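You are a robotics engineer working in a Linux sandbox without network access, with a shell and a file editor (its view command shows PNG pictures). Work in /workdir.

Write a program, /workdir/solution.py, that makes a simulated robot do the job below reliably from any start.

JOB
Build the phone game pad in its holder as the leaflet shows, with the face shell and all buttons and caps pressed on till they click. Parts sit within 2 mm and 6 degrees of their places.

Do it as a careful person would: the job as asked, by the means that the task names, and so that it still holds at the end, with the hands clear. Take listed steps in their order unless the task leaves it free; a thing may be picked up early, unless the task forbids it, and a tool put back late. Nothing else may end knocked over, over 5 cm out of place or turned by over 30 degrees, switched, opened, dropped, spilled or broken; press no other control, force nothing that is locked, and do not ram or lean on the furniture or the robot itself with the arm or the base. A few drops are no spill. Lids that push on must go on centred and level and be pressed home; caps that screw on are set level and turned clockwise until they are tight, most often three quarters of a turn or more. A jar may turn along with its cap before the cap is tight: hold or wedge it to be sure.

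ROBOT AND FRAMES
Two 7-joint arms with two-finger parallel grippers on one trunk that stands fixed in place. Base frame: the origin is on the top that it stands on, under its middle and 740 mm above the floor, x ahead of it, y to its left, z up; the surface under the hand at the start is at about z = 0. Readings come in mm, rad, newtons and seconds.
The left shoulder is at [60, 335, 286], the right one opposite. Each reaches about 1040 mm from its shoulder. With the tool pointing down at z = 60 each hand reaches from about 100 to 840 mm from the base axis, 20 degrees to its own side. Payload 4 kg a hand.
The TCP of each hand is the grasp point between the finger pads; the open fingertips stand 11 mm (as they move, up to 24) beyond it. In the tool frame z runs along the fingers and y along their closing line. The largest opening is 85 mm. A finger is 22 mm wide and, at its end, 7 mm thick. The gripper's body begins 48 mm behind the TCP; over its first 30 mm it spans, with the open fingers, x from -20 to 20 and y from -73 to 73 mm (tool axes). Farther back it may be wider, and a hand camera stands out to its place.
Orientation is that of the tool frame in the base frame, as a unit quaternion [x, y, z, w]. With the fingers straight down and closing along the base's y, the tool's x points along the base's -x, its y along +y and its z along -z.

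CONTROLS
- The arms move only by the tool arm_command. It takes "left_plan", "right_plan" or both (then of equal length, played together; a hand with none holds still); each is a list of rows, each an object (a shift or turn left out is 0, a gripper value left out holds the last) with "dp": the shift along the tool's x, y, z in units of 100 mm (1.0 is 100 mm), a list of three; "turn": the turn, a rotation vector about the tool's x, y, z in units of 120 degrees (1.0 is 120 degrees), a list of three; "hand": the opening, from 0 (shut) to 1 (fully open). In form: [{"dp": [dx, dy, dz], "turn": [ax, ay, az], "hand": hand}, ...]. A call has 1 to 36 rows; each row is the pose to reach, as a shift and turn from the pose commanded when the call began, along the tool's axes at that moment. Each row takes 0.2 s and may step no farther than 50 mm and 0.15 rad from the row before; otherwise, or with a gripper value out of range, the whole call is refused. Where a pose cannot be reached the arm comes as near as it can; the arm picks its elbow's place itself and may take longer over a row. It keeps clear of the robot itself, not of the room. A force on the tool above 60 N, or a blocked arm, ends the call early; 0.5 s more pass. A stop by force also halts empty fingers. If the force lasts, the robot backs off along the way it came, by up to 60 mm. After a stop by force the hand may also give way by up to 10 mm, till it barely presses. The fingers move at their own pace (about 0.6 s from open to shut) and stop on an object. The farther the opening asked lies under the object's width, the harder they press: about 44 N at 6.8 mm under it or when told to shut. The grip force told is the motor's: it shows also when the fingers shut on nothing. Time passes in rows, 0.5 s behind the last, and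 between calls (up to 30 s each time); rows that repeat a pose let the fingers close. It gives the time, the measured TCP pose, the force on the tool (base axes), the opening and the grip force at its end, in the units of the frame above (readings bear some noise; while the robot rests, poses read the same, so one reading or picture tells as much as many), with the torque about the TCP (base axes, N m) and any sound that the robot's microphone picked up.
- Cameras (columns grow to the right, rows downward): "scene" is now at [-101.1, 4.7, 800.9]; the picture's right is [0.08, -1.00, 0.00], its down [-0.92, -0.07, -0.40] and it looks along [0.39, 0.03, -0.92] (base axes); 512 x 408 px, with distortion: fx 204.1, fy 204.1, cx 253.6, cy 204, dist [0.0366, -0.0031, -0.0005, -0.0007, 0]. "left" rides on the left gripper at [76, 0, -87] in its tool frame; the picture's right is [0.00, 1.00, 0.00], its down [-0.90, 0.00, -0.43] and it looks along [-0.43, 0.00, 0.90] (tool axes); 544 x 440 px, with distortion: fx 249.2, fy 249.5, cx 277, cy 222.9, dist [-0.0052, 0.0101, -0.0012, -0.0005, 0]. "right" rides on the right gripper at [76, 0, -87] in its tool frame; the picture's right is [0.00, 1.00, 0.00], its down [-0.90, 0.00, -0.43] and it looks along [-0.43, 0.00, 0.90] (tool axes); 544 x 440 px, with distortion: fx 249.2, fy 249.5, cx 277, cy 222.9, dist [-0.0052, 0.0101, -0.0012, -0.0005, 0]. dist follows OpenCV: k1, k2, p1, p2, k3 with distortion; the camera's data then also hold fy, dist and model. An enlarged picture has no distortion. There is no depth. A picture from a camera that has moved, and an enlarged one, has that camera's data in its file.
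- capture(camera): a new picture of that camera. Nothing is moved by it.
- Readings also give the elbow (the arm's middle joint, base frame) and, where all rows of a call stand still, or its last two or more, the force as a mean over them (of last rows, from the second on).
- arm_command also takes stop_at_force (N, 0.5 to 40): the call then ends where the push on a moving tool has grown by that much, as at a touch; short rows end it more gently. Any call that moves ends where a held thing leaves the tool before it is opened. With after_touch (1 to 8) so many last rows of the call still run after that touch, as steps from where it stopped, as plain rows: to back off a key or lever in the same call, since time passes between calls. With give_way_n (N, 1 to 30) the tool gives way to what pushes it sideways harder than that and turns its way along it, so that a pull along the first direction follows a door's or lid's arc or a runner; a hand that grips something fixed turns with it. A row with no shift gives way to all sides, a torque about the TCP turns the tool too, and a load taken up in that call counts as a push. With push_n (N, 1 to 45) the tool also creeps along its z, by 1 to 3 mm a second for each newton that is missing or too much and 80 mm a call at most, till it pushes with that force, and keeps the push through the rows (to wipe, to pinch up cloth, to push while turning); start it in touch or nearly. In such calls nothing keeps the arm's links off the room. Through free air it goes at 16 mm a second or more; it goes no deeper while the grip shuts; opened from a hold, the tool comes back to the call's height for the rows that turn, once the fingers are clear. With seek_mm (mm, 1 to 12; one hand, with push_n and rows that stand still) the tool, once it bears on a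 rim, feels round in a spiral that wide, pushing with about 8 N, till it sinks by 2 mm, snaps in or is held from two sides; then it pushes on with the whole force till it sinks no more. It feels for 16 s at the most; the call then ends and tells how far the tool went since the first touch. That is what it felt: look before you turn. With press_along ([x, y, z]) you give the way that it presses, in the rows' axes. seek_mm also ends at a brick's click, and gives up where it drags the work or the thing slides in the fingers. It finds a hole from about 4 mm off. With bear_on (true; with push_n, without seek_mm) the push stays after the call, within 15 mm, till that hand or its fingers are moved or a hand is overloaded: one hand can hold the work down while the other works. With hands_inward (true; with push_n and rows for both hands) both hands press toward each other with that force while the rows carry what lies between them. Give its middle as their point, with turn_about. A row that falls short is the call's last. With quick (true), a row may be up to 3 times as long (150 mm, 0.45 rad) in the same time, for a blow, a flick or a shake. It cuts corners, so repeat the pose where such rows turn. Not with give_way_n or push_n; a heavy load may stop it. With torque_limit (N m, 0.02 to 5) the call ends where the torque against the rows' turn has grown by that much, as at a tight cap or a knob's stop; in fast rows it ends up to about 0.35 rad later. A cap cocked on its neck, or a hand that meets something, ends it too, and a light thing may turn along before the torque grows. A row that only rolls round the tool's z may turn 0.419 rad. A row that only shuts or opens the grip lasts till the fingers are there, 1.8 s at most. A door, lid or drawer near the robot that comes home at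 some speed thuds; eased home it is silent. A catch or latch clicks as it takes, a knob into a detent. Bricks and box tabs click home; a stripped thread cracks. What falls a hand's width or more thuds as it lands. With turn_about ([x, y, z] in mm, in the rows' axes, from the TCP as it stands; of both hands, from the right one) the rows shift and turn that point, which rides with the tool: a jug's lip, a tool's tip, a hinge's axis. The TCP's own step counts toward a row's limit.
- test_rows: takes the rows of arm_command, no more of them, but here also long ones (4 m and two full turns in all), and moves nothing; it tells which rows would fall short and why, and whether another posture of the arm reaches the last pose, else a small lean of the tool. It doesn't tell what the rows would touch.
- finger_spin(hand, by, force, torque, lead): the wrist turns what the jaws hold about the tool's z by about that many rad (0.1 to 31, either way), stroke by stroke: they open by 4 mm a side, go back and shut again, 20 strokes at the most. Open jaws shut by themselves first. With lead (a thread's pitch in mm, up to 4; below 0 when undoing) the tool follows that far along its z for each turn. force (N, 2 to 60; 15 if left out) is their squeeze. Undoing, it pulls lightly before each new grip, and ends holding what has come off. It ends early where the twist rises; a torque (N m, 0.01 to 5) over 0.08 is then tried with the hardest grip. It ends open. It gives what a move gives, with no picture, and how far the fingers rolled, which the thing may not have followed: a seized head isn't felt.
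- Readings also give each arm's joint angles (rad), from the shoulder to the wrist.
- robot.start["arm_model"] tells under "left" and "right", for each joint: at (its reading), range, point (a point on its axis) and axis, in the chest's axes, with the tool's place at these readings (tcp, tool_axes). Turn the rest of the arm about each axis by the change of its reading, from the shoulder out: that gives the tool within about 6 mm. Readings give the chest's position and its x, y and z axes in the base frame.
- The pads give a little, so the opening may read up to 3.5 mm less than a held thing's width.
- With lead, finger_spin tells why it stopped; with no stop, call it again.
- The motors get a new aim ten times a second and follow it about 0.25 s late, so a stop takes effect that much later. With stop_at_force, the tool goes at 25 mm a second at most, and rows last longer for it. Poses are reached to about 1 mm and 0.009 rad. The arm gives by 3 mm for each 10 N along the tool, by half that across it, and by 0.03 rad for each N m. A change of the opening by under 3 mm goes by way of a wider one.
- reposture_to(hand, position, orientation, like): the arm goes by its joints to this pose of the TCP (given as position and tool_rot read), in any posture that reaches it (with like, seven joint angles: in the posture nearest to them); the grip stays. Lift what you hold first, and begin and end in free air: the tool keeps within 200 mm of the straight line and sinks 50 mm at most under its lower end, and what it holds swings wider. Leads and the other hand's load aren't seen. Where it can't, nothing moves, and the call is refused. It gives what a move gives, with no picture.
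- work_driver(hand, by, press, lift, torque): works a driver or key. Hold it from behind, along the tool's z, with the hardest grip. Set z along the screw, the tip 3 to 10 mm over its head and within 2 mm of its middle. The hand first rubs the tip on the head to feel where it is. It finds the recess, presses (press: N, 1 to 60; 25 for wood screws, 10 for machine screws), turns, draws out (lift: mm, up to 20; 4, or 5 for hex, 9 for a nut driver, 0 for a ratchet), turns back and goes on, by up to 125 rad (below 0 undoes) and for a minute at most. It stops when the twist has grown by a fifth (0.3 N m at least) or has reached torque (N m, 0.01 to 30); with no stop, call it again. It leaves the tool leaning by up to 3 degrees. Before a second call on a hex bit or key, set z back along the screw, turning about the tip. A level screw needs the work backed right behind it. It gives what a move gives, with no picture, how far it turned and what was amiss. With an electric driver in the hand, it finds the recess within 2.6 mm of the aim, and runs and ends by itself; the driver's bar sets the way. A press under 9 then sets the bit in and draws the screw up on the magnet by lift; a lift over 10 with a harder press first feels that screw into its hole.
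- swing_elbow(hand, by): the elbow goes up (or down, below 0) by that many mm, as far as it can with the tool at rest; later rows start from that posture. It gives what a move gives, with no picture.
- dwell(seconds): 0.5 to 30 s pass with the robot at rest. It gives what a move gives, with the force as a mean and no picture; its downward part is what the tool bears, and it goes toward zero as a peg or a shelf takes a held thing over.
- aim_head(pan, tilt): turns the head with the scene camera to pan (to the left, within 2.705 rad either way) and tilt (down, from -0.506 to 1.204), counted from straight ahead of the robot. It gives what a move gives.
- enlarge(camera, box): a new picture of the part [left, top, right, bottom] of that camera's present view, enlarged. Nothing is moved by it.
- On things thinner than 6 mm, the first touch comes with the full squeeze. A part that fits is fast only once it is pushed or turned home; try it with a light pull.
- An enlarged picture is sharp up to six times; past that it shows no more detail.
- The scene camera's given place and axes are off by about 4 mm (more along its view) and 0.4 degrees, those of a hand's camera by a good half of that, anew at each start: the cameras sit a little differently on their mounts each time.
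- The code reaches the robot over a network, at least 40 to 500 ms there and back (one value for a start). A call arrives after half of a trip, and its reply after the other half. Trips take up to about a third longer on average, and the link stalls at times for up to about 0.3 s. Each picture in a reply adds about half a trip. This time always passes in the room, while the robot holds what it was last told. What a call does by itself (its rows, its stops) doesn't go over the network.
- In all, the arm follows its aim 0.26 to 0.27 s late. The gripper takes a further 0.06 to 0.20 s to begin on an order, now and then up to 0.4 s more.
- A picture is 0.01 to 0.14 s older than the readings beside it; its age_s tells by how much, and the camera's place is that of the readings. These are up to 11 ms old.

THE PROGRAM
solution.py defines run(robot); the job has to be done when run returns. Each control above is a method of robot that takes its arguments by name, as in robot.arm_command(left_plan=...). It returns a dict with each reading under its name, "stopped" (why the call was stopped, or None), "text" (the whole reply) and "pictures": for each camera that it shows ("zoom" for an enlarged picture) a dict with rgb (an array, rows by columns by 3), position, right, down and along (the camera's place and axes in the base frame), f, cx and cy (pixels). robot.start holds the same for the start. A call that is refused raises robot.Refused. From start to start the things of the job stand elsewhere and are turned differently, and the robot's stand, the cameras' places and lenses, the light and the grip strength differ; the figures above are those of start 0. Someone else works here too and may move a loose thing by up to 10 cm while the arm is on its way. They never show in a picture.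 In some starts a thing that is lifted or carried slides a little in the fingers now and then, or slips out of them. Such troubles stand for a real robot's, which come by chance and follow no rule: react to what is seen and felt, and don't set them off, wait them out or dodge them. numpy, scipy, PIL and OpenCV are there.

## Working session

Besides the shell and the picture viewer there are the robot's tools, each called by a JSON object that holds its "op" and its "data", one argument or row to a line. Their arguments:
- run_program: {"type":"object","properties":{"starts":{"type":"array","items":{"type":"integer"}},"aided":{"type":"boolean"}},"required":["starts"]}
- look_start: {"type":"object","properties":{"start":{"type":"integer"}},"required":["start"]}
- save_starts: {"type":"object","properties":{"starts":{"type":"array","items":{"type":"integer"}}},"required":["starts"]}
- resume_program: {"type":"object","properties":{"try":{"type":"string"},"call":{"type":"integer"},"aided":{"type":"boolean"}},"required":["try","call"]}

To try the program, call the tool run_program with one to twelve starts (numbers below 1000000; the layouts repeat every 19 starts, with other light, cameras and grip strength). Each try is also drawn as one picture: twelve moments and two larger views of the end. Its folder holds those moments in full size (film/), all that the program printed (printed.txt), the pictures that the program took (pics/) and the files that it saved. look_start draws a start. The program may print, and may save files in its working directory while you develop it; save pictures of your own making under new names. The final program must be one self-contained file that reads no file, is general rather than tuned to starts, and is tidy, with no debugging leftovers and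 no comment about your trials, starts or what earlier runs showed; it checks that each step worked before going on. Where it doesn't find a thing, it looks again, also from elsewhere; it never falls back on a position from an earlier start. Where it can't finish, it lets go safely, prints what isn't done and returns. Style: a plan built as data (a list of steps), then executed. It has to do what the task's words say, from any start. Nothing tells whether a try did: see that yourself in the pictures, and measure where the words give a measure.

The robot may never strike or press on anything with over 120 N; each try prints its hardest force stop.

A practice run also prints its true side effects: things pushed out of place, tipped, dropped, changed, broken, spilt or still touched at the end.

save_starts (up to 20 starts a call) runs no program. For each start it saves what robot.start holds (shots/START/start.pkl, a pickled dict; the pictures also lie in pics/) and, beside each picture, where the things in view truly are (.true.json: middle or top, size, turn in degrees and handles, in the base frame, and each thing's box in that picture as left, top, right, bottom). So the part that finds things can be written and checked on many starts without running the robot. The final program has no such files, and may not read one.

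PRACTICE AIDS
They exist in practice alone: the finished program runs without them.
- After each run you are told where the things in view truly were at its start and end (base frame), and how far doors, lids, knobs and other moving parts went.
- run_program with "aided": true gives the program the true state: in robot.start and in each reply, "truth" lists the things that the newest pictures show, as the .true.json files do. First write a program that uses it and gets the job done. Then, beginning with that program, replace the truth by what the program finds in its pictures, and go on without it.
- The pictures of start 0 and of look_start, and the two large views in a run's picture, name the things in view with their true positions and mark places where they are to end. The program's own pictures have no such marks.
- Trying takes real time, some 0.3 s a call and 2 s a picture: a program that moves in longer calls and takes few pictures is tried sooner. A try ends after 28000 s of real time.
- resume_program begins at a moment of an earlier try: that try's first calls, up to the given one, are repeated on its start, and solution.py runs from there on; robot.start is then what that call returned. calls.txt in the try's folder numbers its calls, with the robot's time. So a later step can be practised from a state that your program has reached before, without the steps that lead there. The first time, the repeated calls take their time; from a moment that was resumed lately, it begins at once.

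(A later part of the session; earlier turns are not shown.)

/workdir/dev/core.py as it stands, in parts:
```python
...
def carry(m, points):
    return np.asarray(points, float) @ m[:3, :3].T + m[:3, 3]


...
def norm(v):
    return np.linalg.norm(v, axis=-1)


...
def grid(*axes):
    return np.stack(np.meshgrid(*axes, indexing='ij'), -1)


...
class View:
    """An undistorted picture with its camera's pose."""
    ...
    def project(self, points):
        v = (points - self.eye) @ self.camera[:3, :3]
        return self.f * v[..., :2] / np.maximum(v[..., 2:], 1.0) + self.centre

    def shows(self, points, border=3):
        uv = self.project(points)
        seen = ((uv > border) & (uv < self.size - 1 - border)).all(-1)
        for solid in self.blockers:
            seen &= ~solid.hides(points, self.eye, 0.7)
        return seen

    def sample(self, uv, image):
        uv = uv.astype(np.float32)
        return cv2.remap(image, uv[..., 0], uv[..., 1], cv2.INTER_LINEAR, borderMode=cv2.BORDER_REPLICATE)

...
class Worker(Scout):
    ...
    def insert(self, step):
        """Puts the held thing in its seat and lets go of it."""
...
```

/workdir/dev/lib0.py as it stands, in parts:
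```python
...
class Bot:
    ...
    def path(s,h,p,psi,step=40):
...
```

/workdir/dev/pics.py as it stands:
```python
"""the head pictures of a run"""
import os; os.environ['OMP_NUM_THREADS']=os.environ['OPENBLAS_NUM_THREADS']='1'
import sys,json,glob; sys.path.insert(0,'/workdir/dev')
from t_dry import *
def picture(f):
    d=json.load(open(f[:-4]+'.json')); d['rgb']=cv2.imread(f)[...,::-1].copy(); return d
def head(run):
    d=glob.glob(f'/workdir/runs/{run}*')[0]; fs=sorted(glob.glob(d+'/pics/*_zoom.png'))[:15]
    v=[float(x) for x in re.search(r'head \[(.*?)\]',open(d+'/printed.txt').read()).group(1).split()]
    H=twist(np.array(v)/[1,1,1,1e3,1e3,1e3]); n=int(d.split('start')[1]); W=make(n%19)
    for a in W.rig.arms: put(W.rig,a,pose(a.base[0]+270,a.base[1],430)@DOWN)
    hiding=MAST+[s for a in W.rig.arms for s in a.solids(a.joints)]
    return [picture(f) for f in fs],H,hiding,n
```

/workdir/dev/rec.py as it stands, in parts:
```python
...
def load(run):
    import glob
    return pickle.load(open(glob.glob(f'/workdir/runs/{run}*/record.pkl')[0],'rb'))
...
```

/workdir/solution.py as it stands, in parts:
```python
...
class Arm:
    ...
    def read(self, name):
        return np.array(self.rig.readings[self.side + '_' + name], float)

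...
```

{"op": "run_program", "data": {
  "starts": [495,496,497,498,499,500,503,506,507,509,510,511]
}}

```text
start 495: the program ran to its end; ended at 1116 s after 722 calls; force stops 0; side effects: none; picture: runs/033_start495/film.png
truly, at the start (base frame, mm): lower shell middle [54.0, 165.0, 9.0], turned -69.0 degrees; pad battery middle [421.0, 6.0, 4.0], turned 178.0 degrees; circuit board middle [383.0, 263.0, 14.0], turned -84.0 degrees; rumble motor middle [244.0, 357.0, 5.0], turned 61.0 degrees; stick module middle [178.0, 216.0, 8.0], turned -105.0 degrees; contact rubber middle [446.0, 446.0, 14.0], turned -122.0 degrees; rumble motor middle [173.0, 323.0, 5.0], turned 6.0 degrees; stick module middle [266.0, 171.0, 8.0], turned 33.0 degrees; contact rubber middle [413.0, 391.0, 14.0], turned -122.0 degrees; face shell middle [411.0, -335.0, 8.0], turned -152.0 degrees; shoulder bar middle [297.0, -329.0, 6.0], turned -99.0 degrees; thumb cap middle [261.0, -358.0, 7.0], turned -105.0 degrees; thumb cap middle [309.0, -169.0, 7.0], turned -64.0 degrees; direction cross middle [78.0, -127.0, 7.0], turned -34.0 degrees; home button middle [379.0, 95.0, 6.0], turned 150.0 degrees; play button middle [344.0, -179.0, 6.0], turned -23.0 degrees
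truly, at the end (base frame, mm): lower shell middle [252.0, 38.0, 21.0], turned -90.0 degrees; pad battery middle [252.0, 37.0, 18.0], turned -90.0 degrees; circuit board middle [253.0, 38.0, 28.0], turned -90.0 degrees; rumble motor middle [253.0, 81.0, 19.0], turned -90.0 degrees; contact rubber middle [251.0, -8.0, 29.0], turned -131.0 degrees; stick module middle [241.0, 54.0, 35.0], turned 0.0 degrees; contact rubber middle [250.0, 83.0, 29.0], turned 106.0 degrees; face shell middle [252.0, 38.0, 31.0], turned -90.0 degrees; shoulder bar middle [275.0, 72.0, 38.0], turned -89.0 degrees; thumb cap middle [241.0, 21.0, 43.0], turned -89.0 degrees; shoulder bar middle [275.0, 4.0, 38.0], turned 90.0 degrees; thumb cap middle [241.0, 54.0, 43.0], turned -47.0 degrees; direction cross middle [250.0, 84.0, 39.0], turned 0.0 degrees; home button middle [266.0, 38.0, 38.0], turned 91.0 degrees; play button middle [239.0, -8.0, 38.0], turned 16.0 degrees; play button middle [251.0, 3.0, 38.0], turned 120.0 degrees
Recovering at the shoulder bar: the fingers did not get the shoulder bar
The game pad is built.

start 496: the program ran to its end; ended at 1522 s after 769 calls; force stops 0; side effects: none; picture: runs/033_start496/film.png
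truly, at the start (base frame, mm): lower shell middle [316.0, 338.0, 9.0], turned 149.0 degrees; pad battery middle [416.0, 203.0, 4.0], turned -6.0 degrees; circuit board middle [447.0, 358.0, 14.0], turned -90.0 degrees; rumble motor middle [272.0, 451.0, 5.0], turned -26.0 degrees; stick module middle [181.0, 179.0, 8.0], turned -162.0 degrees; contact rubber middle [566.0, 500.0, 14.0], turned -106.0 degrees; stick module middle [265.0, 519.0, 8.0], turned -176.0 degrees; contact rubber middle [548.0, 438.0, 14.0], turned -106.0 degrees; face shell middle [133.0, 35.0, 8.0], turned -92.0 degrees; shoulder bar middle [254.0, -378.0, 6.0], turned -61.0 degrees; thumb cap middle [527.0, -219.0, 7.0], turned 146.0 degrees; shoulder bar middle [321.0, -48.0, 6.0], turned 95.0 degrees; thumb cap middle [365.0, -77.0, 7.0], turned 161.0 degrees; direction cross middle [205.0, 98.0, 7.0], turned -20.0 degrees; home button middle [322.0, -9.0, 6.0], turned 30.0 degrees; play button middle [418.0, -318.0, 6.0], turned -139.0 degrees
truly, at the end (base frame, mm): lower shell middle [302.0, 138.0, 21.0], turned -90.0 degrees; pad battery middle [303.0, 138.0, 18.0], turned -90.0 degrees; circuit board middle [303.0, 139.0, 28.0], turned -90.0 degrees; contact rubber middle [300.0, 93.0, 29.0], turned -119.0 degrees; contact rubber middle [301.0, 184.0, 29.0], turned -76.0 degrees; face shell middle [302.0, 138.0, 31.0], turned -90.0 degrees; shoulder bar middle [325.0, 104.0, 38.0], turned -90.0 degrees; thumb cap middle [291.0, 122.0, 43.0], turned -151.0 degrees; thumb cap middle [291.0, 155.0, 43.0], turned 175.0 degrees; direction cross middle [300.0, 184.0, 39.0], turned 0.0 degrees; home button middle [316.0, 138.0, 38.0], turned 90.0 degrees; play button middle [312.0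, 92.0, 38.0], turned -91.0 degrees; play button middle [301.0, 81.0, 38.0], turned 106.0 degrees; play button middle [289.0, 92.0, 38.0], turned -75.0 degrees; play button middle [301.0, 104.0, 38.0], turned 87.0 degrees; compact case middle [304.0, -673.0, 4.0], turned -92.0 degrees
Recovering at the lower shell: the lower shell has slid in the fingers
Recovering at the lower shell: the part slipped out of the fingers
Recovering at the circuit board: the part slipped out of the fingers
Recovering at the contact rubber: the part slipped out of the fingers
The game pad is built.

start 497: the program ran to its end; ended at 1034 s after 674 calls; force stops 0; side effects: none; picture: runs/033_start497/film.png
truly, at the start (base frame, mm): lower shell middle [440.0, 19.0, 9.0], turned 36.0 degrees; pad battery middle [187.0, 16.0, 4.0], turned 143.0 degrees; circuit board middle [348.0, 180.0, 14.0], turned -113.0 degrees; rumble motor middle [319.0, 444.0, 5.0], turned 171.0 degrees; stick module middle [263.0, 291.0, 8.0], turned -65.0 degrees; contact rubber middle [561.0, 372.0, 14.0], turned -118.0 degrees; contact rubber middle [532.0, 316.0, 14.0], turned -118.0 degrees; face shell middle [583.0, -436.0, 8.0], turned -115.0 degrees; shoulder bar middle [408.0, -204.0, 6.0], turned 95.0 degrees; shoulder bar middle [350.0, -182.0, 6.0], turned 94.0 degrees; thumb cap middle [393.0, -288.0, 7.0], turned 152.0 degrees; direction cross middle [348.0, -237.0, 7.0], turned -18.0 degrees; home button middle [267.0, -255.0, 6.0], turned 124.0 degrees; play button middle [400.0, -143.0, 6.0], turned 15.0 degrees; play button middle [361.0, -350.0, 6.0], turned -98.0 degrees; play button middle [264.0, -223.0, 6.0], turned 144.0 degrees
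truly, at the end (base frame, mm): lower shell middle [302.0, -12.0, 21.0], turned -90.0 degrees; circuit board middle [303.0, -12.0, 28.0], turned -90.0 degrees; rumble motor middle [302.0, -57.0, 19.0], turned -90.0 degrees; stick module middle [290.0, 4.0, 35.0], turned -90.0 degrees; contact rubber middle [300.0, -58.0, 29.0], turned -103.0 degrees; stick module middle [291.0, -28.0, 35.0], turned 90.0 degrees; contact rubber middle [301.0, 34.0, 29.0], turned 105.0 degrees; face shell middle [302.0, -12.0, 31.0], turned -90.0 degrees; shoulder bar middle [325.0, -46.0, 38.0], turned 90.0 degrees; thumb cap middle [290.0, 4.0, 43.0], turned 158.0 degrees; shoulder bar middle [325.0, 22.0, 38.0], turned 91.0 degrees; thumb cap middle [291.0, -28.0, 43.0], turned 149.0 degrees; direction cross middle [300.0, 34.0, 39.0], turned 1.0 degrees; home button middle [316.0, -12.0, 38.0], turned 91.0 degrees; play button middle [312.0, -58.0, 38.0], turned 1.0 degrees; play button middle [289.0, -58.0, 38.0], turned 148.0 degrees
Recovering at the direction cross: the fingers did not get the direction cross
The game pad is built.

start 498: the program ran to its end; ended at 844 s after 618 calls; force stops 0; side effects: none; picture: runs/033_start498/film.png
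truly, at the start (base frame, mm): lower shell middle [125.0, 160.0, 9.0], turned -142.0 degrees; pad battery middle [424.0, -206.0, 4.0], turned 157.0 degrees; circuit board middle [364.0, 57.0, 14.0], turned -58.0 degrees; rumble motor middle [363.0, 226.0, 5.0], turned -78.0 degrees; stick module middle [483.0, 78.0, 8.0], turned 129.0 degrees; contact rubber middle [509.0, 230.0, 14.0], turned -61.0 degrees; rumble motor middle [470.0, 305.0, 5.0], turned 152.0 degrees; stick module middle [411.0, -44.0, 8.0], turned 85.0 degrees; contact rubber middle [540.0, 174.0, 14.0], turned -61.0 degrees; face shell middle [264.0, -333.0, 8.0], turned 180.0 degrees; shoulder bar middle [453.0, -363.0, 6.0], turned 130.0 degrees; thumb cap middle [476.0, -433.0, 7.0], turned -102.0 degrees; direction cross middle [379.0, -156.0, 7.0], turned 179.0 degrees; home button middle [459.0, -100.0, 6.0], turned -119.0 degrees; play button middle [319.0, -561.0, 6.0], turned -89.0 degrees; play button middle [535.0, -554.0, 6.0], turned -15.0 degrees
truly, at the end (base frame, mm): lower shell middle [302.0, -162.0, 21.0], turned -90.0 degrees; pad battery middle [303.0, -162.0, 18.0], turned -90.0 degrees; circuit board middle [303.0, -162.0, 28.0], turned -90.0 degrees; rumble motor middle [303.0, -119.0, 19.0], turned -90.0 degrees; stick module middle [290.0, -179.0, 35.0], turned 90.0 degrees; contact rubber middle [300.0, -208.0, 29.0], turned -107.0 degrees; rumble motor middle [302.0, -206.0, 19.0], turned -90.0 degrees; stick module middle [290.0, -146.0, 35.0], turned 90.0 degrees; contact rubber middle [301.0, -117.0, 29.0], turned -77.0 degrees; face shell middle [302.0, -162.0, 31.0], turned -90.0 degrees; shoulder bar middle [325.0, -196.0, 38.0], turned -90.0 degrees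; thumb cap middle [290.0, -179.0, 43.0], turned 117.0 degrees; thumb cap middle [290.0, -146.0, 43.0], turned -42.0 degrees; direction cross middle [300.0, -116.0, 39.0], turned 180.0 degrees; home button middle [316.0, -162.0, 38.0], turned -90.0 degrees; play button middle [312.0, -208.0, 38.0], turned -13.0 degrees
The game pad is built.

start 499: the program ran to its end; ended at 1165 s after 640 calls; force stops 0; side effects: none; picture: runs/033_start499/film.png
truly, at the start (base frame, mm): lower shell middle [171.0, 93.0, 9.0], turned 59.0 degrees; pad battery middle [202.0, 393.0, 4.0], turned -176.0 degrees; circuit board middle [444.0, 211.0, 14.0], turned -83.0 degrees; rumble motor middle [420.0, 547.0, 5.0], turned -1.0 degrees; stick module middle [399.0, -71.0, 8.0], turned -9.0 degrees; contact rubber middle [583.0, 361.0, 14.0], turned -115.0 degrees; rumble motor middle [410.0, 359.0, 5.0], turned 0.0 degrees; stick module middle [314.0, 248.0, 8.0], turned 48.0 degrees; contact rubber middle [557.0, 303.0, 14.0], turned -115.0 degrees; face shell middle [243.0, -130.0, 8.0], turned -3.0 degrees; thumb cap middle [459.0, -17.0, 7.0], turned 115.0 degrees; thumb cap middle [344.0, -119.0, 7.0], turned -15.0 degrees; direction cross middle [444.0, -275.0, 7.0], turned 108.0 degrees; home button middle [430.0, -189.0, 6.0], turned -86.0 degrees; play button middle [298.0, -258.0, 6.0], turned -137.0 degrees; play button middle [413.0, -320.0, 6.0], turned 86.0 degrees
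truly, at the end (base frame, mm): lower shell middle [302.0, 38.0, 21.0], turned -90.0 degrees; circuit board middle [303.0, 38.0, 28.0], turned -90.0 degrees; rumble motor middle [302.0, -6.0, 19.0], turned -91.0 degrees; stick module middle [290.0, 54.0, 35.0], turned 1.0 degrees; contact rubber middle [300.0, -8.0, 29.0], turned -99.0 degrees; rumble motor middle [303.0, 82.0, 19.0], turned -90.0 degrees; stick module middle [291.0, 21.0, 35.0], turned 0.0 degrees; contact rubber middle [301.0, 83.0, 29.0], turned -69.0 degrees; face shell middle [302.0, 38.0, 31.0], turned -90.0 degrees; shoulder bar middle [325.0, 4.0, 38.0], turned 90.0 degrees; thumb cap middle [291.0, 21.0, 43.0], turned 101.0 degrees; thumb cap middle [290.0, 54.0, 43.0], turned 0.0 degrees; direction cross middle [300.0, 84.0, 39.0], turned -180.0 degrees; home button middle [316.0, 38.0, 38.0], turned -90.0 degrees; play button middle [289.0, -8.0, 38.0], turned 59.0 degrees; play button middle [301.0, 3.0, 38.0], turned -66.0 degrees
The game pad is built.

start 500: the program ran to its end; ended at 994 s after 717 calls; force stops 0; side effects: none; picture: runs/033_start500/film.png
truly, at the start (base frame, mm): lower shell middle [237.0, 133.0, 9.0], turned -17.0 degrees; pad battery middle [323.0, 248.0, 4.0], turned 44.0 degrees; circuit board middle [426.0, 130.0, 14.0], turned -53.0 degrees; rumble motor middle [262.0, 291.0, 5.0], turned 144.0 degrees; stick module middle [255.0, 419.0, 8.0], turned -112.0 degrees; contact rubber middle [425.0, 349.0, 14.0], turned -106.0 degrees; rumble motor middle [505.0, 339.0, 5.0], turned -44.0 degrees; stick module middle [205.0, 267.0, 8.0], turned 81.0 degrees; contact rubber middle [408.0, 287.0, 14.0], turned -106.0 degrees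; face shell middle [275.0, -265.0, 8.0], turned 31.0 degrees; shoulder bar middle [460.0, -150.0, 6.0], turned 179.0 degrees; thumb cap middle [381.0, -547.0, 7.0], turned 146.0 degrees; shoulder bar middle [197.0, -412.0, 6.0], turned 49.0 degrees; thumb cap middle [520.0, -443.0, 7.0], turned 33.0 degrees; direction cross middle [379.0, -464.0, 7.0], turned -8.0 degrees; home button middle [511.0, -291.0, 6.0], turned 161.0 degrees
truly, at the end (base frame, mm): lower shell middle [302.0, -62.0, 21.0], turned -90.0 degrees; pad battery middle [302.0, -62.0, 18.0], turned -90.0 degrees; circuit board middle [302.0, -61.0, 28.0], turned -90.0 degrees; contact rubber middle [299.0, -107.0, 29.0], turned -106.0 degrees; rumble motor middle [301.0, -106.0, 19.0], turned -90.0 degrees; contact rubber middle [300.0, -16.0, 29.0], turned -76.0 degrees; face shell middle [302.0, -62.0, 31.0], turned -90.0 degrees; shoulder bar middle [324.0, -28.0, 38.0], turned -90.0 degrees; thumb cap middle [290.0, -78.0, 43.0], turned -124.0 degrees; shoulder bar middle [324.0, -96.0, 38.0], turned 90.0 degrees; thumb cap middle [290.0, -45.0, 43.0], turned 81.0 degrees; direction cross middle [300.0, -16.0, 39.0], turned 90.0 degrees; home button middle [316.0, -62.0, 38.0], turned 90.0 degrees; play button middle [311.0, -108.0, 38.0], turned -92.0 degrees; play button middle [300.0, -119.0, 38.0], turned 144.0 degrees; play button middle [288.0, -108.0, 38.0], turned -44.0 degrees
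Recovering at the thumb cap: the thumb cap has slid in the fingers
The game pad is built.

start 503: the program ran to its end; ended at 960 s after 625 calls; force stops 0; side effects: none; picture: runs/033_start503/film.png
truly, at the start (base frame, mm): lower shell middle [113.0, -177.0, 9.0], turned 39.0 degrees; pad battery middle [289.0, 8.0, 4.0], turned 101.0 degrees; circuit board middle [402.0, -51.0, 14.0], turned -80.0 degrees; rumble motor middle [509.0, 305.0, 5.0], turned 165.0 degrees; stick module middle [122.0, 84.0, 8.0], turned 36.0 degrees; contact rubber middle [530.0, 231.0, 14.0], turned -107.0 degrees; stick module middle [432.0, 239.0, 8.0], turned -162.0 degrees; contact rubber middle [511.0, 170.0, 14.0], turned -107.0 degrees; face shell middle [338.0, -326.0, 8.0], turned 3.0 degrees; shoulder bar middle [634.0, -435.0, 6.0], turned -66.0 degrees; thumb cap middle [547.0, -416.0, 7.0], turned -57.0 degrees; direction cross middle [303.0, -401.0, 7.0], turned 62.0 degrees; play button middle [402.0, -166.0, 6.0], turned 11.0 degrees; leaflet middle [619.0, -150.0, 133.0], turned -94.0 degrees; board rest middle [402.0, -51.0, 6.0], turned 10.0 degrees; rubber rest middle [521.0, 203.0, 6.0], turned -107.0 degrees
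truly, at the end (base frame, mm): lower shell middle [302.0, -162.0, 21.0], turned -90.0 degrees; circuit board middle [302.0, -162.0, 28.0], turned -90.0 degrees; rumble motor middle [302.0, -206.0, 19.0], turned -90.0 degrees; stick module middle [290.0, -145.0, 35.0], turned 0.0 degrees; contact rubber middle [299.0, -207.0, 29.0], turned -109.0 degrees; stick module middle [290.0, -178.0, 35.0], turned 180.0 degrees; contact rubber middle [300.0, -116.0, 29.0], turned -77.0 degrees; face shell middle [302.0, -162.0, 31.0], turned -90.0 degrees; shoulder bar middle [325.0, -128.0, 38.0], turned -90.0 degrees; thumb cap middle [290.0, -178.0, 43.0], turned 142.0 degrees; shoulder bar middle [325.0, -196.0, 38.0], turned -90.0 degrees; thumb cap middle [290.0, -145.0, 43.0], turned -27.0 degrees; direction cross middle [300.0, -116.0, 39.0], turned 90.0 degrees; home button middle [316.0, -162.0, 38.0], turned -89.0 degrees; play button middle [312.0, -208.0, 38.0], turned -42.0 degrees; play button middle [300.0, -219.0, 38.0], turned -4.0 degrees
The game pad is built.

start 506: the program ran to its end; ended at 1163 s after 703 calls; force stops 0; side effects: none; picture: runs/033_start506/film.png
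truly, at the start (base frame, mm): lower shell middle [178.0, 225.0, 9.0], turned -72.0 degrees; pad battery middle [416.0, -76.0, 4.0], turned 153.0 degrees; circuit board middle [366.0, 229.0, 14.0], turned -85.0 degrees; rumble motor middle [375.0, 487.0, 5.0], turned 8.0 degrees; stick module middle [451.0, 121.0, 8.0], turned -8.0 degrees; contact rubber middle [501.0, 407.0, 14.0], turned -91.0 degrees; rumble motor middle [280.0, 499.0, 5.0], turned 149.0 degrees; stick module middle [258.0, 240.0, 8.0], turned -170.0 degrees; contact rubber middle [500.0, 343.0, 14.0], turned -91.0 degrees; face shell middle [120.0, 16.0, 8.0], turned -101.0 degrees; thumb cap middle [389.0, -284.0, 7.0], turned -48.0 degrees; thumb cap middle [554.0, -337.0, 7.0], turned 168.0 degrees; direction cross middle [196.0, -65.0, 7.0], turned 52.0 degrees; home button middle [539.0, -300.0, 6.0], turned 135.0 degrees; play button middle [325.0, -111.0, 6.0], turned 53.0 degrees; play button middle [422.0, -195.0, 6.0], turned 36.0 degrees
truly, at the end (base frame, mm): lower shell middle [302.0, 38.0, 21.0], turned -90.0 degrees; pad battery middle [302.0, 38.0, 18.0], turned -90.0 degrees; circuit board middle [302.0, 38.0, 28.0], turned -90.0 degrees; rumble motor middle [302.0, 82.0, 19.0], turned -90.0 degrees; stick module middle [291.0, 54.0, 35.0], turned 0.0 degrees; contact rubber middle [300.0, -8.0, 29.0], turned -105.0 degrees; rumble motor middle [302.0, -6.0, 19.0], turned -90.0 degrees; stick module middle [291.0, 21.0, 35.0], turned 180.0 degrees; contact rubber middle [301.0, 84.0, 29.0], turned -76.0 degrees; face shell middle [302.0, 38.0, 31.0], turned -90.0 degrees; thumb cap middle [291.0, 54.0, 43.0], turned 12.0 degrees; shoulder bar middle [324.0, 4.0,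 38.0], turned 90.0 degrees; thumb cap middle [291.0, 21.0, 43.0], turned -131.0 degrees; direction cross middle [301.0, 84.0, 39.0], turned 0.0 degrees; home button middle [316.0, 38.0, 38.0], turned -90.0 degrees; play button middle [311.0, -8.0, 38.0], turned 91.0 degrees
Recovering at the purple button: reposture_to was refused: it found no way there; nothing moved
Recovering at the purple button: reposture_to was refused: it found no way there; nothing moved
The game pad is built.

start 507: the program ran to its end; ended at 1282 s after 765 calls; force stops 0; side effects: none; picture: runs/033_start507/film.png
truly, at the start (base frame, mm): lower shell middle [303.0, 517.0, 9.0], turned 12.0 degrees; pad battery middle [146.0, 330.0, 4.0], turned 2.0 degrees; circuit board middle [423.0, 205.0, 14.0], turned -60.0 degrees; rumble motor middle [303.0, 334.0, 5.0], turned -23.0 degrees; stick module middle [354.0, 447.0, 8.0], turned -156.0 degrees; contact rubber middle [487.0, 377.0, 14.0], turned -120.0 degrees; rumble motor middle [621.0, 350.0, 5.0], turned -170.0 degrees; stick module middle [403.0, 339.0, 8.0], turned -170.0 degrees; contact rubber middle [455.0, 321.0, 14.0], turned -120.0 degrees; face shell middle [156.0, -26.0, 8.0], turned -48.0 degrees; shoulder bar middle [481.0, -254.0, 6.0], turned 171.0 degrees; thumb cap middle [289.0, -117.0, 7.0], turned 79.0 degrees; thumb cap middle [128.0, -286.0, 7.0], turned 97.0 degrees; direction cross middle [401.0, 62.0, 7.0], turned 72.0 degrees; home button middle [348.0, -98.0, 6.0], turned 140.0 degrees; play button middle [485.0, -88.0, 6.0], turned 139.0 degrees
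truly, at the end (base frame, mm): lower shell middle [302.0, 38.0, 21.0], turned -90.0 degrees; circuit board middle [303.0, 38.0, 28.0], turned -90.0 degrees; rumble motor middle [303.0, 81.0, 19.0], turned -90.0 degrees; stick module middle [291.0, 22.0, 35.0], turned -180.0 degrees; contact rubber middle [301.0, -8.0, 29.0], turned -81.0 degrees; rumble motor middle [302.0, -6.0, 19.0], turned -88.0 degrees; stick module middle [291.0, 55.0, 35.0], turned 180.0 degrees; contact rubber middle [302.0, 84.0, 29.0], turned -74.0 degrees; face shell middle [302.0, 38.0, 31.0], turned -90.0 degrees; shoulder bar middle [325.0, 4.0, 38.0], turned -89.0 degrees; thumb cap middle [291.0, 55.0, 43.0], turned 97.0 degrees; thumb cap middle [291.0, 22.0, 43.0], turned 116.0 degrees; direction cross middle [300.0, 84.0, 39.0], turned 90.0 degrees; home button middle [316.0, 38.0, 38.0], turned 90.0 degrees; play button middle [312.0, -8.0, 38.0], turned 169.0 degrees; play button middle [301.0, -20.0, 38.0], turned 121.0 degrees
Recovering at the rumble motor: the part slipped out of the fingers
Recovering at the thumb cap: the left arm falls short
The game pad is built.

start 509: the program ran to its end; ended at 1008 s after 647 calls; force stops 0; side effects: none; picture: runs/033_start509/film.png
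truly, at the start (base frame, mm): lower shell middle [346.0, 367.0, 9.0], turned 106.0 degrees; pad battery middle [470.0, 17.0, 4.0], turned 170.0 degrees; circuit board middle [414.0, 163.0, 14.0], turned -66.0 degrees; stick module middle [273.0, 277.0, 8.0], turned -102.0 degrees; contact rubber middle [489.0, 355.0, 14.0], turned -93.0 degrees; rumble motor middle [326.0, 199.0, 5.0], turned 9.0 degrees; stick module middle [414.0, -53.0, 8.0], turned -25.0 degrees; contact rubber middle [486.0, 291.0, 14.0], turned -93.0 degrees; face shell middle [165.0, -208.0, 8.0], turned -46.0 degrees; shoulder bar middle [484.0, -402.0, 6.0], turned 16.0 degrees; thumb cap middle [543.0, -357.0, 7.0], turned 93.0 degrees; thumb cap middle [433.0, -336.0, 7.0], turned -65.0 degrees; direction cross middle [375.0, 5.0, 7.0], turned 119.0 degrees; play button middle [339.0, 70.0, 6.0], turned 67.0 degrees; play button middle [336.0, -297.0, 6.0], turned -63.0 degrees; play button middle [486.0, -25.0, 6.0], turned 62.0 degrees
truly, at the end (base frame, mm): lower shell middle [302.0, -62.0, 21.0], turned -90.0 degrees; pad battery middle [302.0, -62.0, 18.0], turned -90.0 degrees; circuit board middle [302.0, -61.0, 28.0], turned -90.0 degrees; stick module middle [290.0, -77.0, 35.0], turned -90.0 degrees; contact rubber middle [300.0, -107.0, 29.0], turned -107.0 degrees; rumble motor middle [302.0, -106.0, 19.0], turned -90.0 degrees; stick module middle [291.0, -44.0, 35.0], turned 0.0 degrees; contact rubber middle [301.0, -15.0, 29.0], turned -78.0 degrees; face shell middle [302.0, -62.0, 31.0], turned -90.0 degrees; shoulder bar middle [325.0, -95.0, 38.0], turned 91.0 degrees; thumb cap middle [290.0, -77.0, 43.0], turned 153.0 degrees; thumb cap middle [291.0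, -44.0, 43.0], turned -5.0 degrees; direction cross middle [300.0, -16.0, 39.0], turned 90.0 degrees; home button middle [316.0, -61.0, 38.0], turned 90.0 degrees; play button middle [312.0, -107.0, 38.0], turned -120.0 degrees; play button middle [301.0, -119.0, 38.0], turned 48.0 degrees
The game pad is built.

start 510: the program ran to its end; ended at 1391 s after 784 calls; force stops 0; side effects: none; picture: runs/033_start510/film.png
truly, at the start (base frame, mm): lower shell middle [395.0, 248.0, 9.0], turned 58.0 degrees; pad battery middle [300.0, 661.0, 4.0], turned 159.0 degrees; circuit board middle [374.0, 435.0, 14.0], turned -78.0 degrees; rumble motor middle [215.0, 395.0, 5.0], turned 131.0 degrees; stick module middle [273.0, 591.0, 8.0], turned 40.0 degrees; contact rubber middle [387.0, 633.0, 14.0], turned -85.0 degrees; rumble motor middle [572.0, 451.0, 5.0], turned 32.0 degrees; stick module middle [16.0, 479.0, 8.0], turned 151.0 degrees; contact rubber middle [393.0, 569.0, 14.0], turned -85.0 degrees; face shell middle [26.0, 136.0, 8.0], turned 71.0 degrees; shoulder bar middle [520.0, -78.0, 6.0], turned 98.0 degrees; thumb cap middle [303.0, 5.0, 7.0], turned 5.0 degrees; thumb cap middle [251.0, -267.0, 7.0], turned -173.0 degrees; direction cross middle [232.0, -115.0, 7.0], turned 102.0 degrees; home button middle [334.0, 60.0, 6.0], turned -44.0 degrees; play button middle [320.0, -46.0, 6.0], turned -48.0 degrees
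truly, at the end (base frame, mm): lower shell middle [252.0, 188.0, 21.0], turned -90.0 degrees; pad battery middle [252.0, 189.0, 18.0], turned -90.0 degrees; circuit board middle [252.0, 189.0, 28.0], turned -90.0 degrees; rumble motor middle [252.0, 232.0, 19.0], turned -90.0 degrees; stick module middle [239.0, 172.0, 35.0], turned -91.0 degrees; contact rubber middle [249.0, 143.0, 29.0], turned -100.0 degrees; rumble motor middle [251.0, 144.0, 19.0], turned -90.0 degrees; stick module middle [240.0, 205.0, 35.0], turned 89.0 degrees; contact rubber middle [249.0, 235.0, 29.0], turned -71.0 degrees; face shell middle [252.0, 188.0, 31.0], turned -90.0 degrees; thumb cap middle [240.0, 205.0, 43.0], turned 19.0 degrees; shoulder bar middle [274.0, 154.0, 38.0], turned -91.0 degrees; thumb cap middle [239.0, 172.0, 43.0], turned -146.0 degrees; direction cross middle [250.0, 234.0, 39.0], turned 90.0 degrees; home button middle [266.0, 188.0, 38.0], turned -90.0 degrees; play button middle [238.0, 142.0, 38.0], turned 117.0 degrees
The game pad is built.

start 511: the program ran to its end; ended at 1381 s after 808 calls; force stops 0; side effects: none; picture: runs/033_start511/film.png
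truly, at the start (base frame, mm): lower shell middle [265.0, 206.0, 9.0], turned 118.0 degrees; pad battery middle [291.0, 475.0, 4.0], turned -122.0 degrees; circuit board middle [463.0, 171.0, 14.0], turned -85.0 degrees; rumble motor middle [372.0, 191.0, 5.0], turned 116.0 degrees; stick module middle [266.0, 370.0, 8.0], turned 140.0 degrees; contact rubber middle [410.0, 356.0, 14.0], turned -65.0 degrees; rumble motor middle [533.0, 349.0, 5.0], turned 44.0 degrees; stick module middle [176.0, 192.0, 8.0], turned 168.0 degrees; contact rubber middle [437.0, 298.0, 14.0], turned -65.0 degrees; face shell middle [163.0, -149.0, 8.0], turned -3.0 degrees; shoulder bar middle [154.0, -324.0, 6.0], turned 78.0 degrees; thumb cap middle [401.0, 142.0, 7.0], turned -75.0 degrees; shoulder bar middle [394.0, -38.0, 6.0], turned -86.0 degrees; thumb cap middle [224.0, -224.0, 7.0], turned -171.0 degrees; direction cross middle [402.0, -94.0, 7.0], turned 63.0 degrees; play button middle [497.0, -187.0, 6.0], turned 114.0 degrees
truly, at the end (base frame, mm): lower shell middle [302.0, 38.0, 21.0], turned -90.0 degrees; pad battery middle [303.0, 38.0, 18.0], turned -90.0 degrees; circuit board middle [303.0, 38.0, 28.0], turned -90.0 degrees; rumble motor middle [303.0, 82.0, 19.0], turned -89.0 degrees; stick module middle [291.0, 21.0, 35.0], turned -180.0 degrees; contact rubber middle [300.0, -8.0, 29.0], turned -128.0 degrees; rumble motor middle [302.0, -6.0, 19.0], turned -91.0 degrees; contact rubber middle [301.0, 84.0, 29.0], turned -81.0 degrees; face shell middle [302.0, 38.0, 31.0], turned -90.0 degrees; shoulder bar middle [325.0, 4.0, 38.0], turned 90.0 degrees; thumb cap middle [291.0, 54.0, 43.0], turned -89.0 degrees; shoulder bar middle [325.0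, 72.0, 38.0], turned -90.0 degrees; thumb cap middle [291.0, 21.0, 43.0], turned -157.0 degrees; direction cross middle [301.0, 84.0, 39.0], turned 90.0 degrees; home button middle [316.0, 38.0, 38.0], turned -90.0 degrees; play button middle [289.0, -8.0, 38.0], turned 139.0 degrees
Recovering at the circuit board: the part slipped out of the fingers
Recovering at the circuit board: the fingers did not get the circuit board
Recovering at the shoulder bar: the part slipped out of the fingers
Recovering at the pink button: the part slipped out of the fingers
The game pad is built.
```

```bash
cd /workdir; cat dev/ends.py; timeout 100 python3 dev/ends.py 033; cmp solution.py tmp/final_033.py && cmp solution.py runs/033_start495/solution.py && echo same; cat runs/033_start*/printed.txt | sed 's/Recovering at the [a-z ]*: //' | sed 's/the [a-z]* [a-z]* has slid/X has slid/; s/did not get.*/did not get X/' | sort | uniq -c
```

```text
"""ends.py RUN: the last hand close-up of each try, seen from above"""
import sys; sys.path.insert(0,'/workdir/dev')
from pics import *
ims=[]
for d in sorted(glob.glob('runs/%s_*'%sys.argv[1])):
    fs=sorted(glob.glob(d+'/pics/*_zoom.png'),key=lambda f:int(os.path.basename(f).split('_')[0])); n=int(d.split('start')[1])
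    H=pickle.load(open(f'data/world{n%19}.pkl','rb'))[2]; v=View(picture(fs[-1]))
    g=grid(np.arange(36,-36,-0.25),np.arange(-20,75,0.25)); p=carry(H,np.dstack([g[...,1],g[...,0],np.full(g.shape[:2],42)]))
    im=v.sample(v.project(p),v.rgb)[...,::-1].copy(); cv2.putText(im,'%d %s'%(n,os.path.basename(fs[-1])[:4]),(5,20),0,.6,(0,255,255),2); ims.append(im)
ims+=[ims[0]*0]*(-len(ims)%4)
cv2.imwrite('tmp/rec.png',np.vstack([np.hstack(ims[k:k+4]) for k in range(0,len(ims),4)]))
same
     12 The game pad is built.
      2 X has slid in the fingers
      2 reposture_to was refused: it found no way there; nothing moved
      3 the fingers did not get X
      1 the left arm falls short
      7 the part slipped out of the fingers
```

View /workdir/tmp/rec.png

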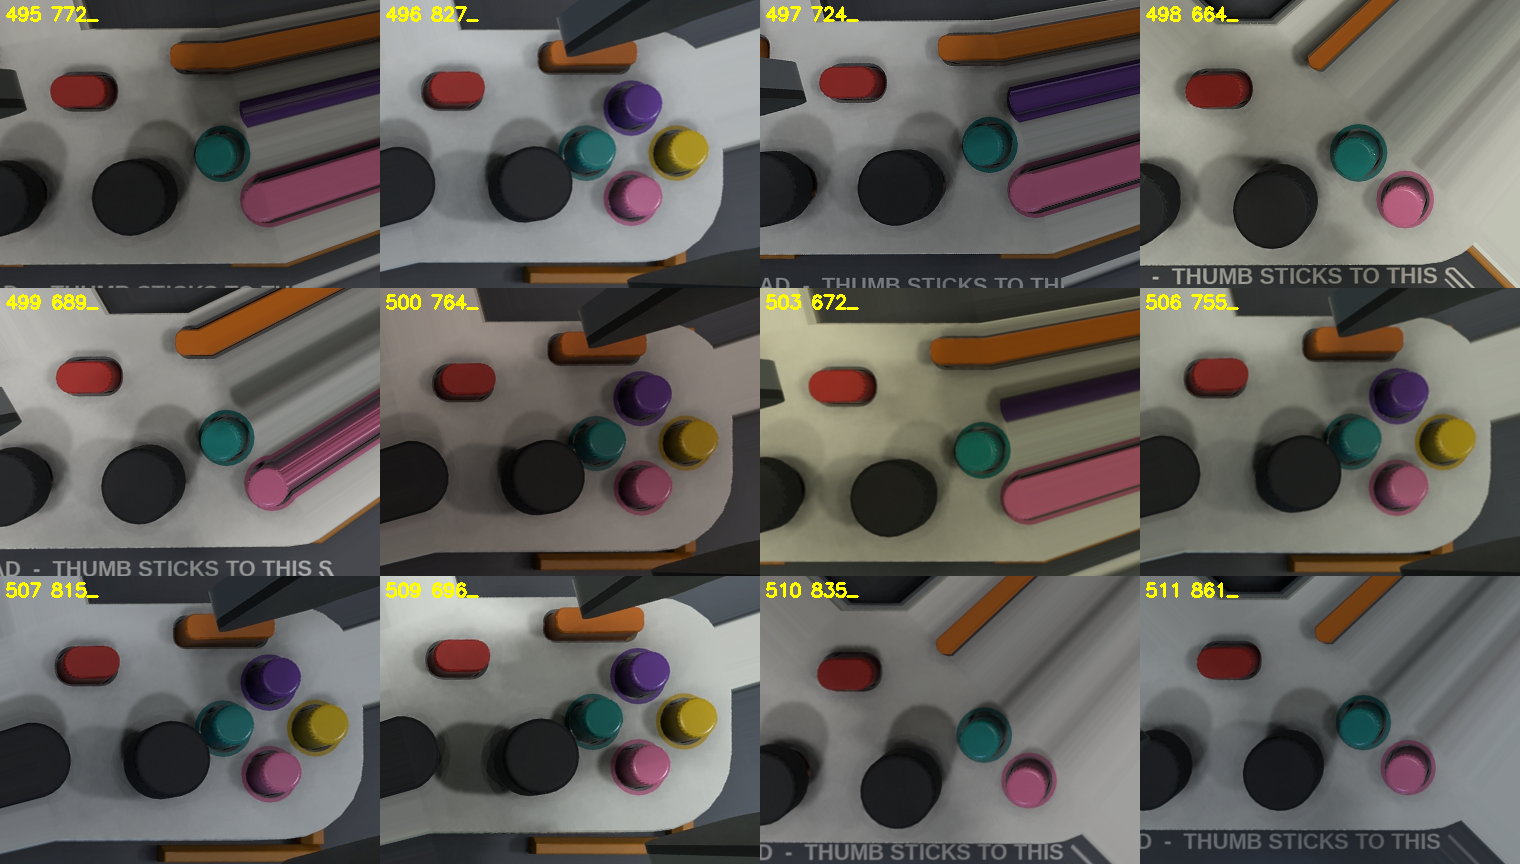

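```bash
cd /workdir; cat > tmp/ends2.py <<'EOF'
import sys; sys.path.insert(0,'/workdir/dev')
from pics import *
ims=[]
for d in sorted(glob.glob('runs/033_*')):
    fs=sorted(glob.glob(d+'/pics/*_zoom.png'),key=lambda f:int(os.path.basename(f).split('_')[0])); n=int(d.split('start')[1])
    H=pickle.load(open(f'data/world{n%19}.pkl','rb'))[2]
    for pts,x0 in (([(-34,22.4),(-46,-2)],-72),([(46,9.6),(57.6,-2),(46,-13.6),(34.4,-2)],12)):
        for f in fs[::-1]:
            v=View(picture(f)); P=carry(H,[(x,y,42) for x,y in pts])
            if v.shows(P,12).all() and norm(v.eye-P[0])<260: break
        g=grid(np.arange(34,-30,-0.25),np.arange(x0,x0+60,0.25)); p=carry(H,np.dstack([g[...,1],g[...,0],np.full(g.shape[:2],42)]))
        im=v.sample(v.project(p),v.rgb)[...,::-1].copy(); im[~v.shows(p.reshape(-1,3),0).reshape(p.shape[:2])]=0
        cv2.putText(im,'%d %s'%(n,os.path.basename(f)[:3]),(5,20),0,.6,(0,255,255),2); ims.append(im)
cv2.imwrite('tmp/rec.png',np.vstack([np.hstack(ims[k:k+6]) for k in range(0,len(ims),6)]))
EOF
timeout 200 python3 tmp/ends2.py
```

```text
(no output)
```

View /workdir/tmp/rec.png

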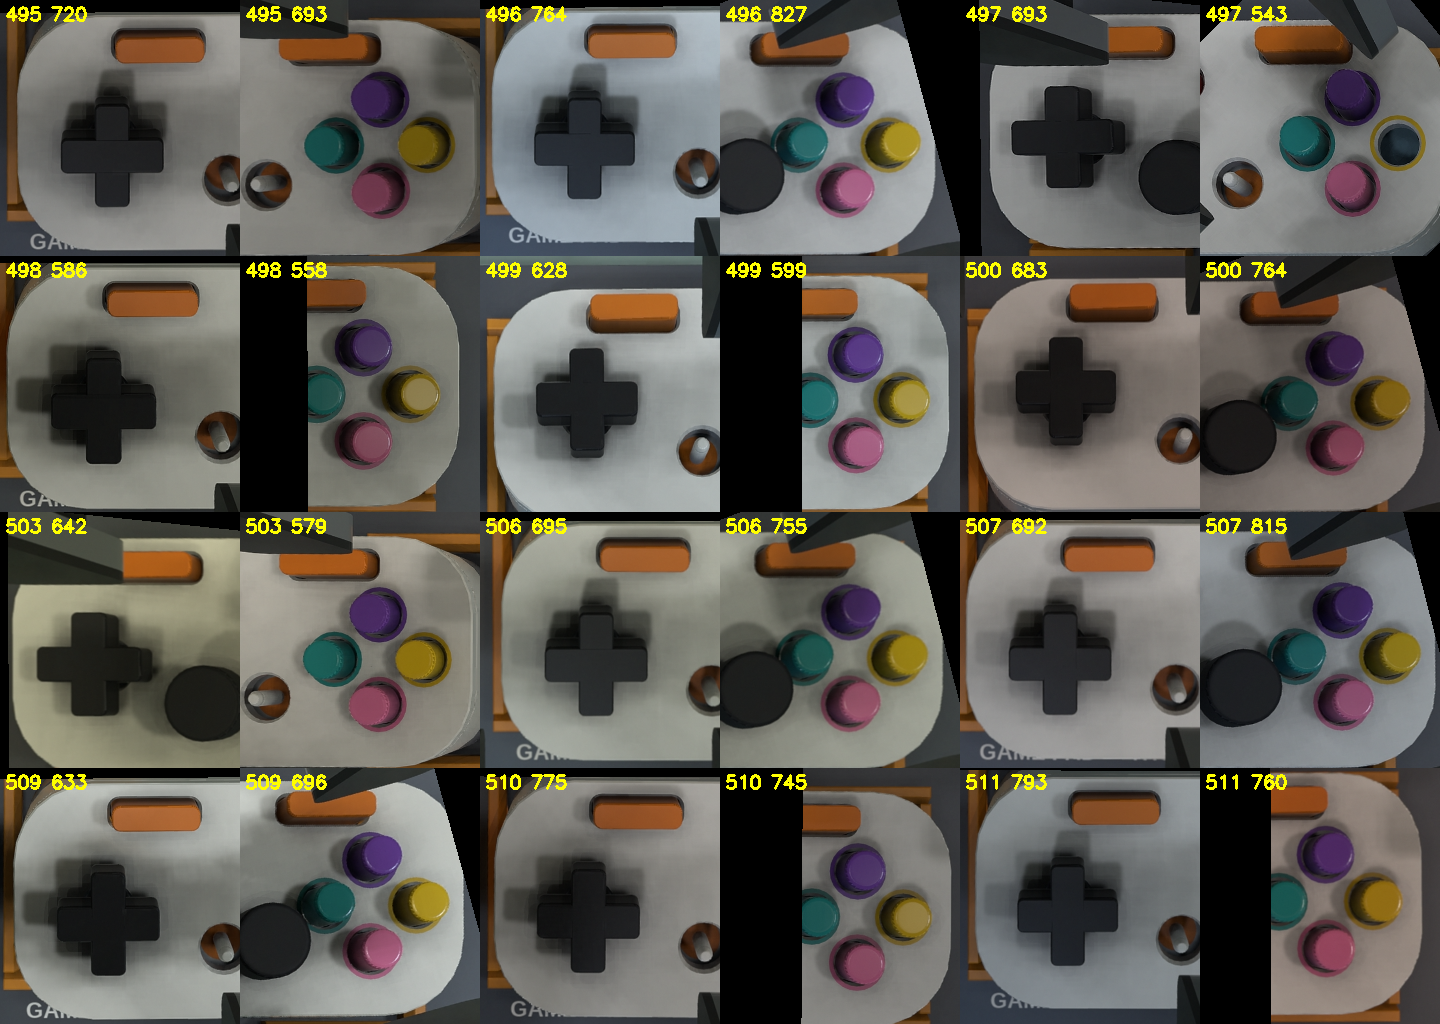

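```bash
cd /workdir; cat > tmp/ends3.py <<'EOF'
import sys; sys.path.insert(0,'/workdir/dev')
from pics import *
def seen(n,pts,z):
    d='runs/033_start%d'%n; H=pickle.load(open(f'data/world{n%19}.pkl','rb'))[2]; out=[]
    for f in sorted(glob.glob(d+'/pics/*_zoom.png'),key=lambda f:int(os.path.basename(f).split('_')[0])):
        v=View(picture(f)); P=carry(H,[(x,y,z) for x,y in pts])
        if v.shows(P,25).all() and norm(v.eye-P[0])<230: out.append(f)
    return out
fs=seen(497,[(57.6,-2)],42)[-1:]+seen(496,[(-44.5,0)],20)[:-6][-11:]
ims=[]
for f in fs:
    im=cv2.resize(cv2.imread(f),(340,275)); cv2.putText(im,f[14:17]+' '+os.path.basename(f)[:3],(5,20),0,.6,(0,255,255),2); ims.append(im)
ims+=[ims[0]*0]*(-len(ims)%4)
cv2.imwrite('tmp/rec.png',np.vstack([np.hstack(ims[k:k+4]) for k in range(0,len(ims),4)]))
EOF
timeout 200 python3 tmp/ends3.py
```

```text
(no output)
```

View /workdir/tmp/rec.png

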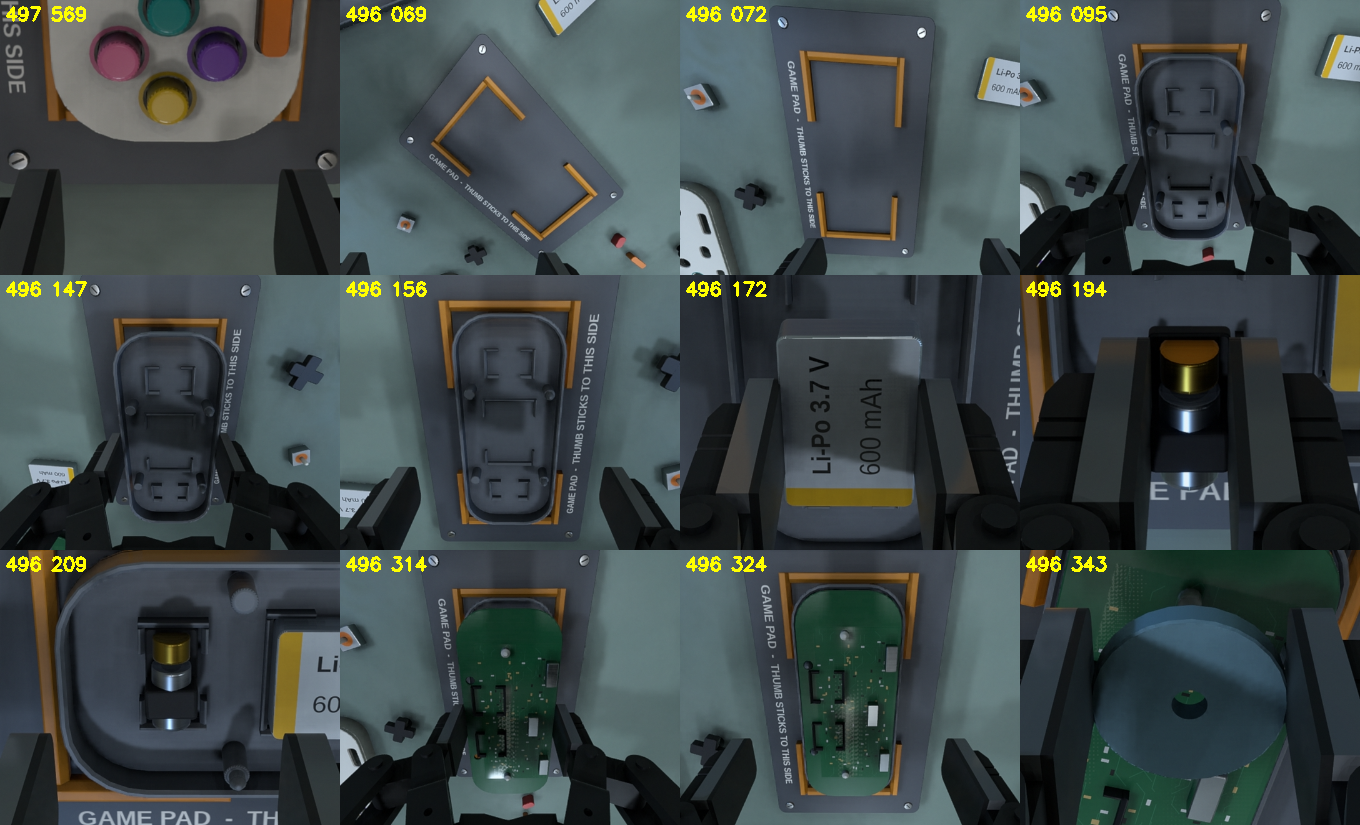

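```bash
cd /workdir && cmp solution.py tmp/final_033.py && echo same && wc -l solution.py && python3 -c "import ast;ast.parse(open('solution.py').read());print('parses')" && grep -nE "open\(|pickle|truth|np\.load|imread|imwrite" solution.py | head
```

```text
same
2338 solution.py
parses
```

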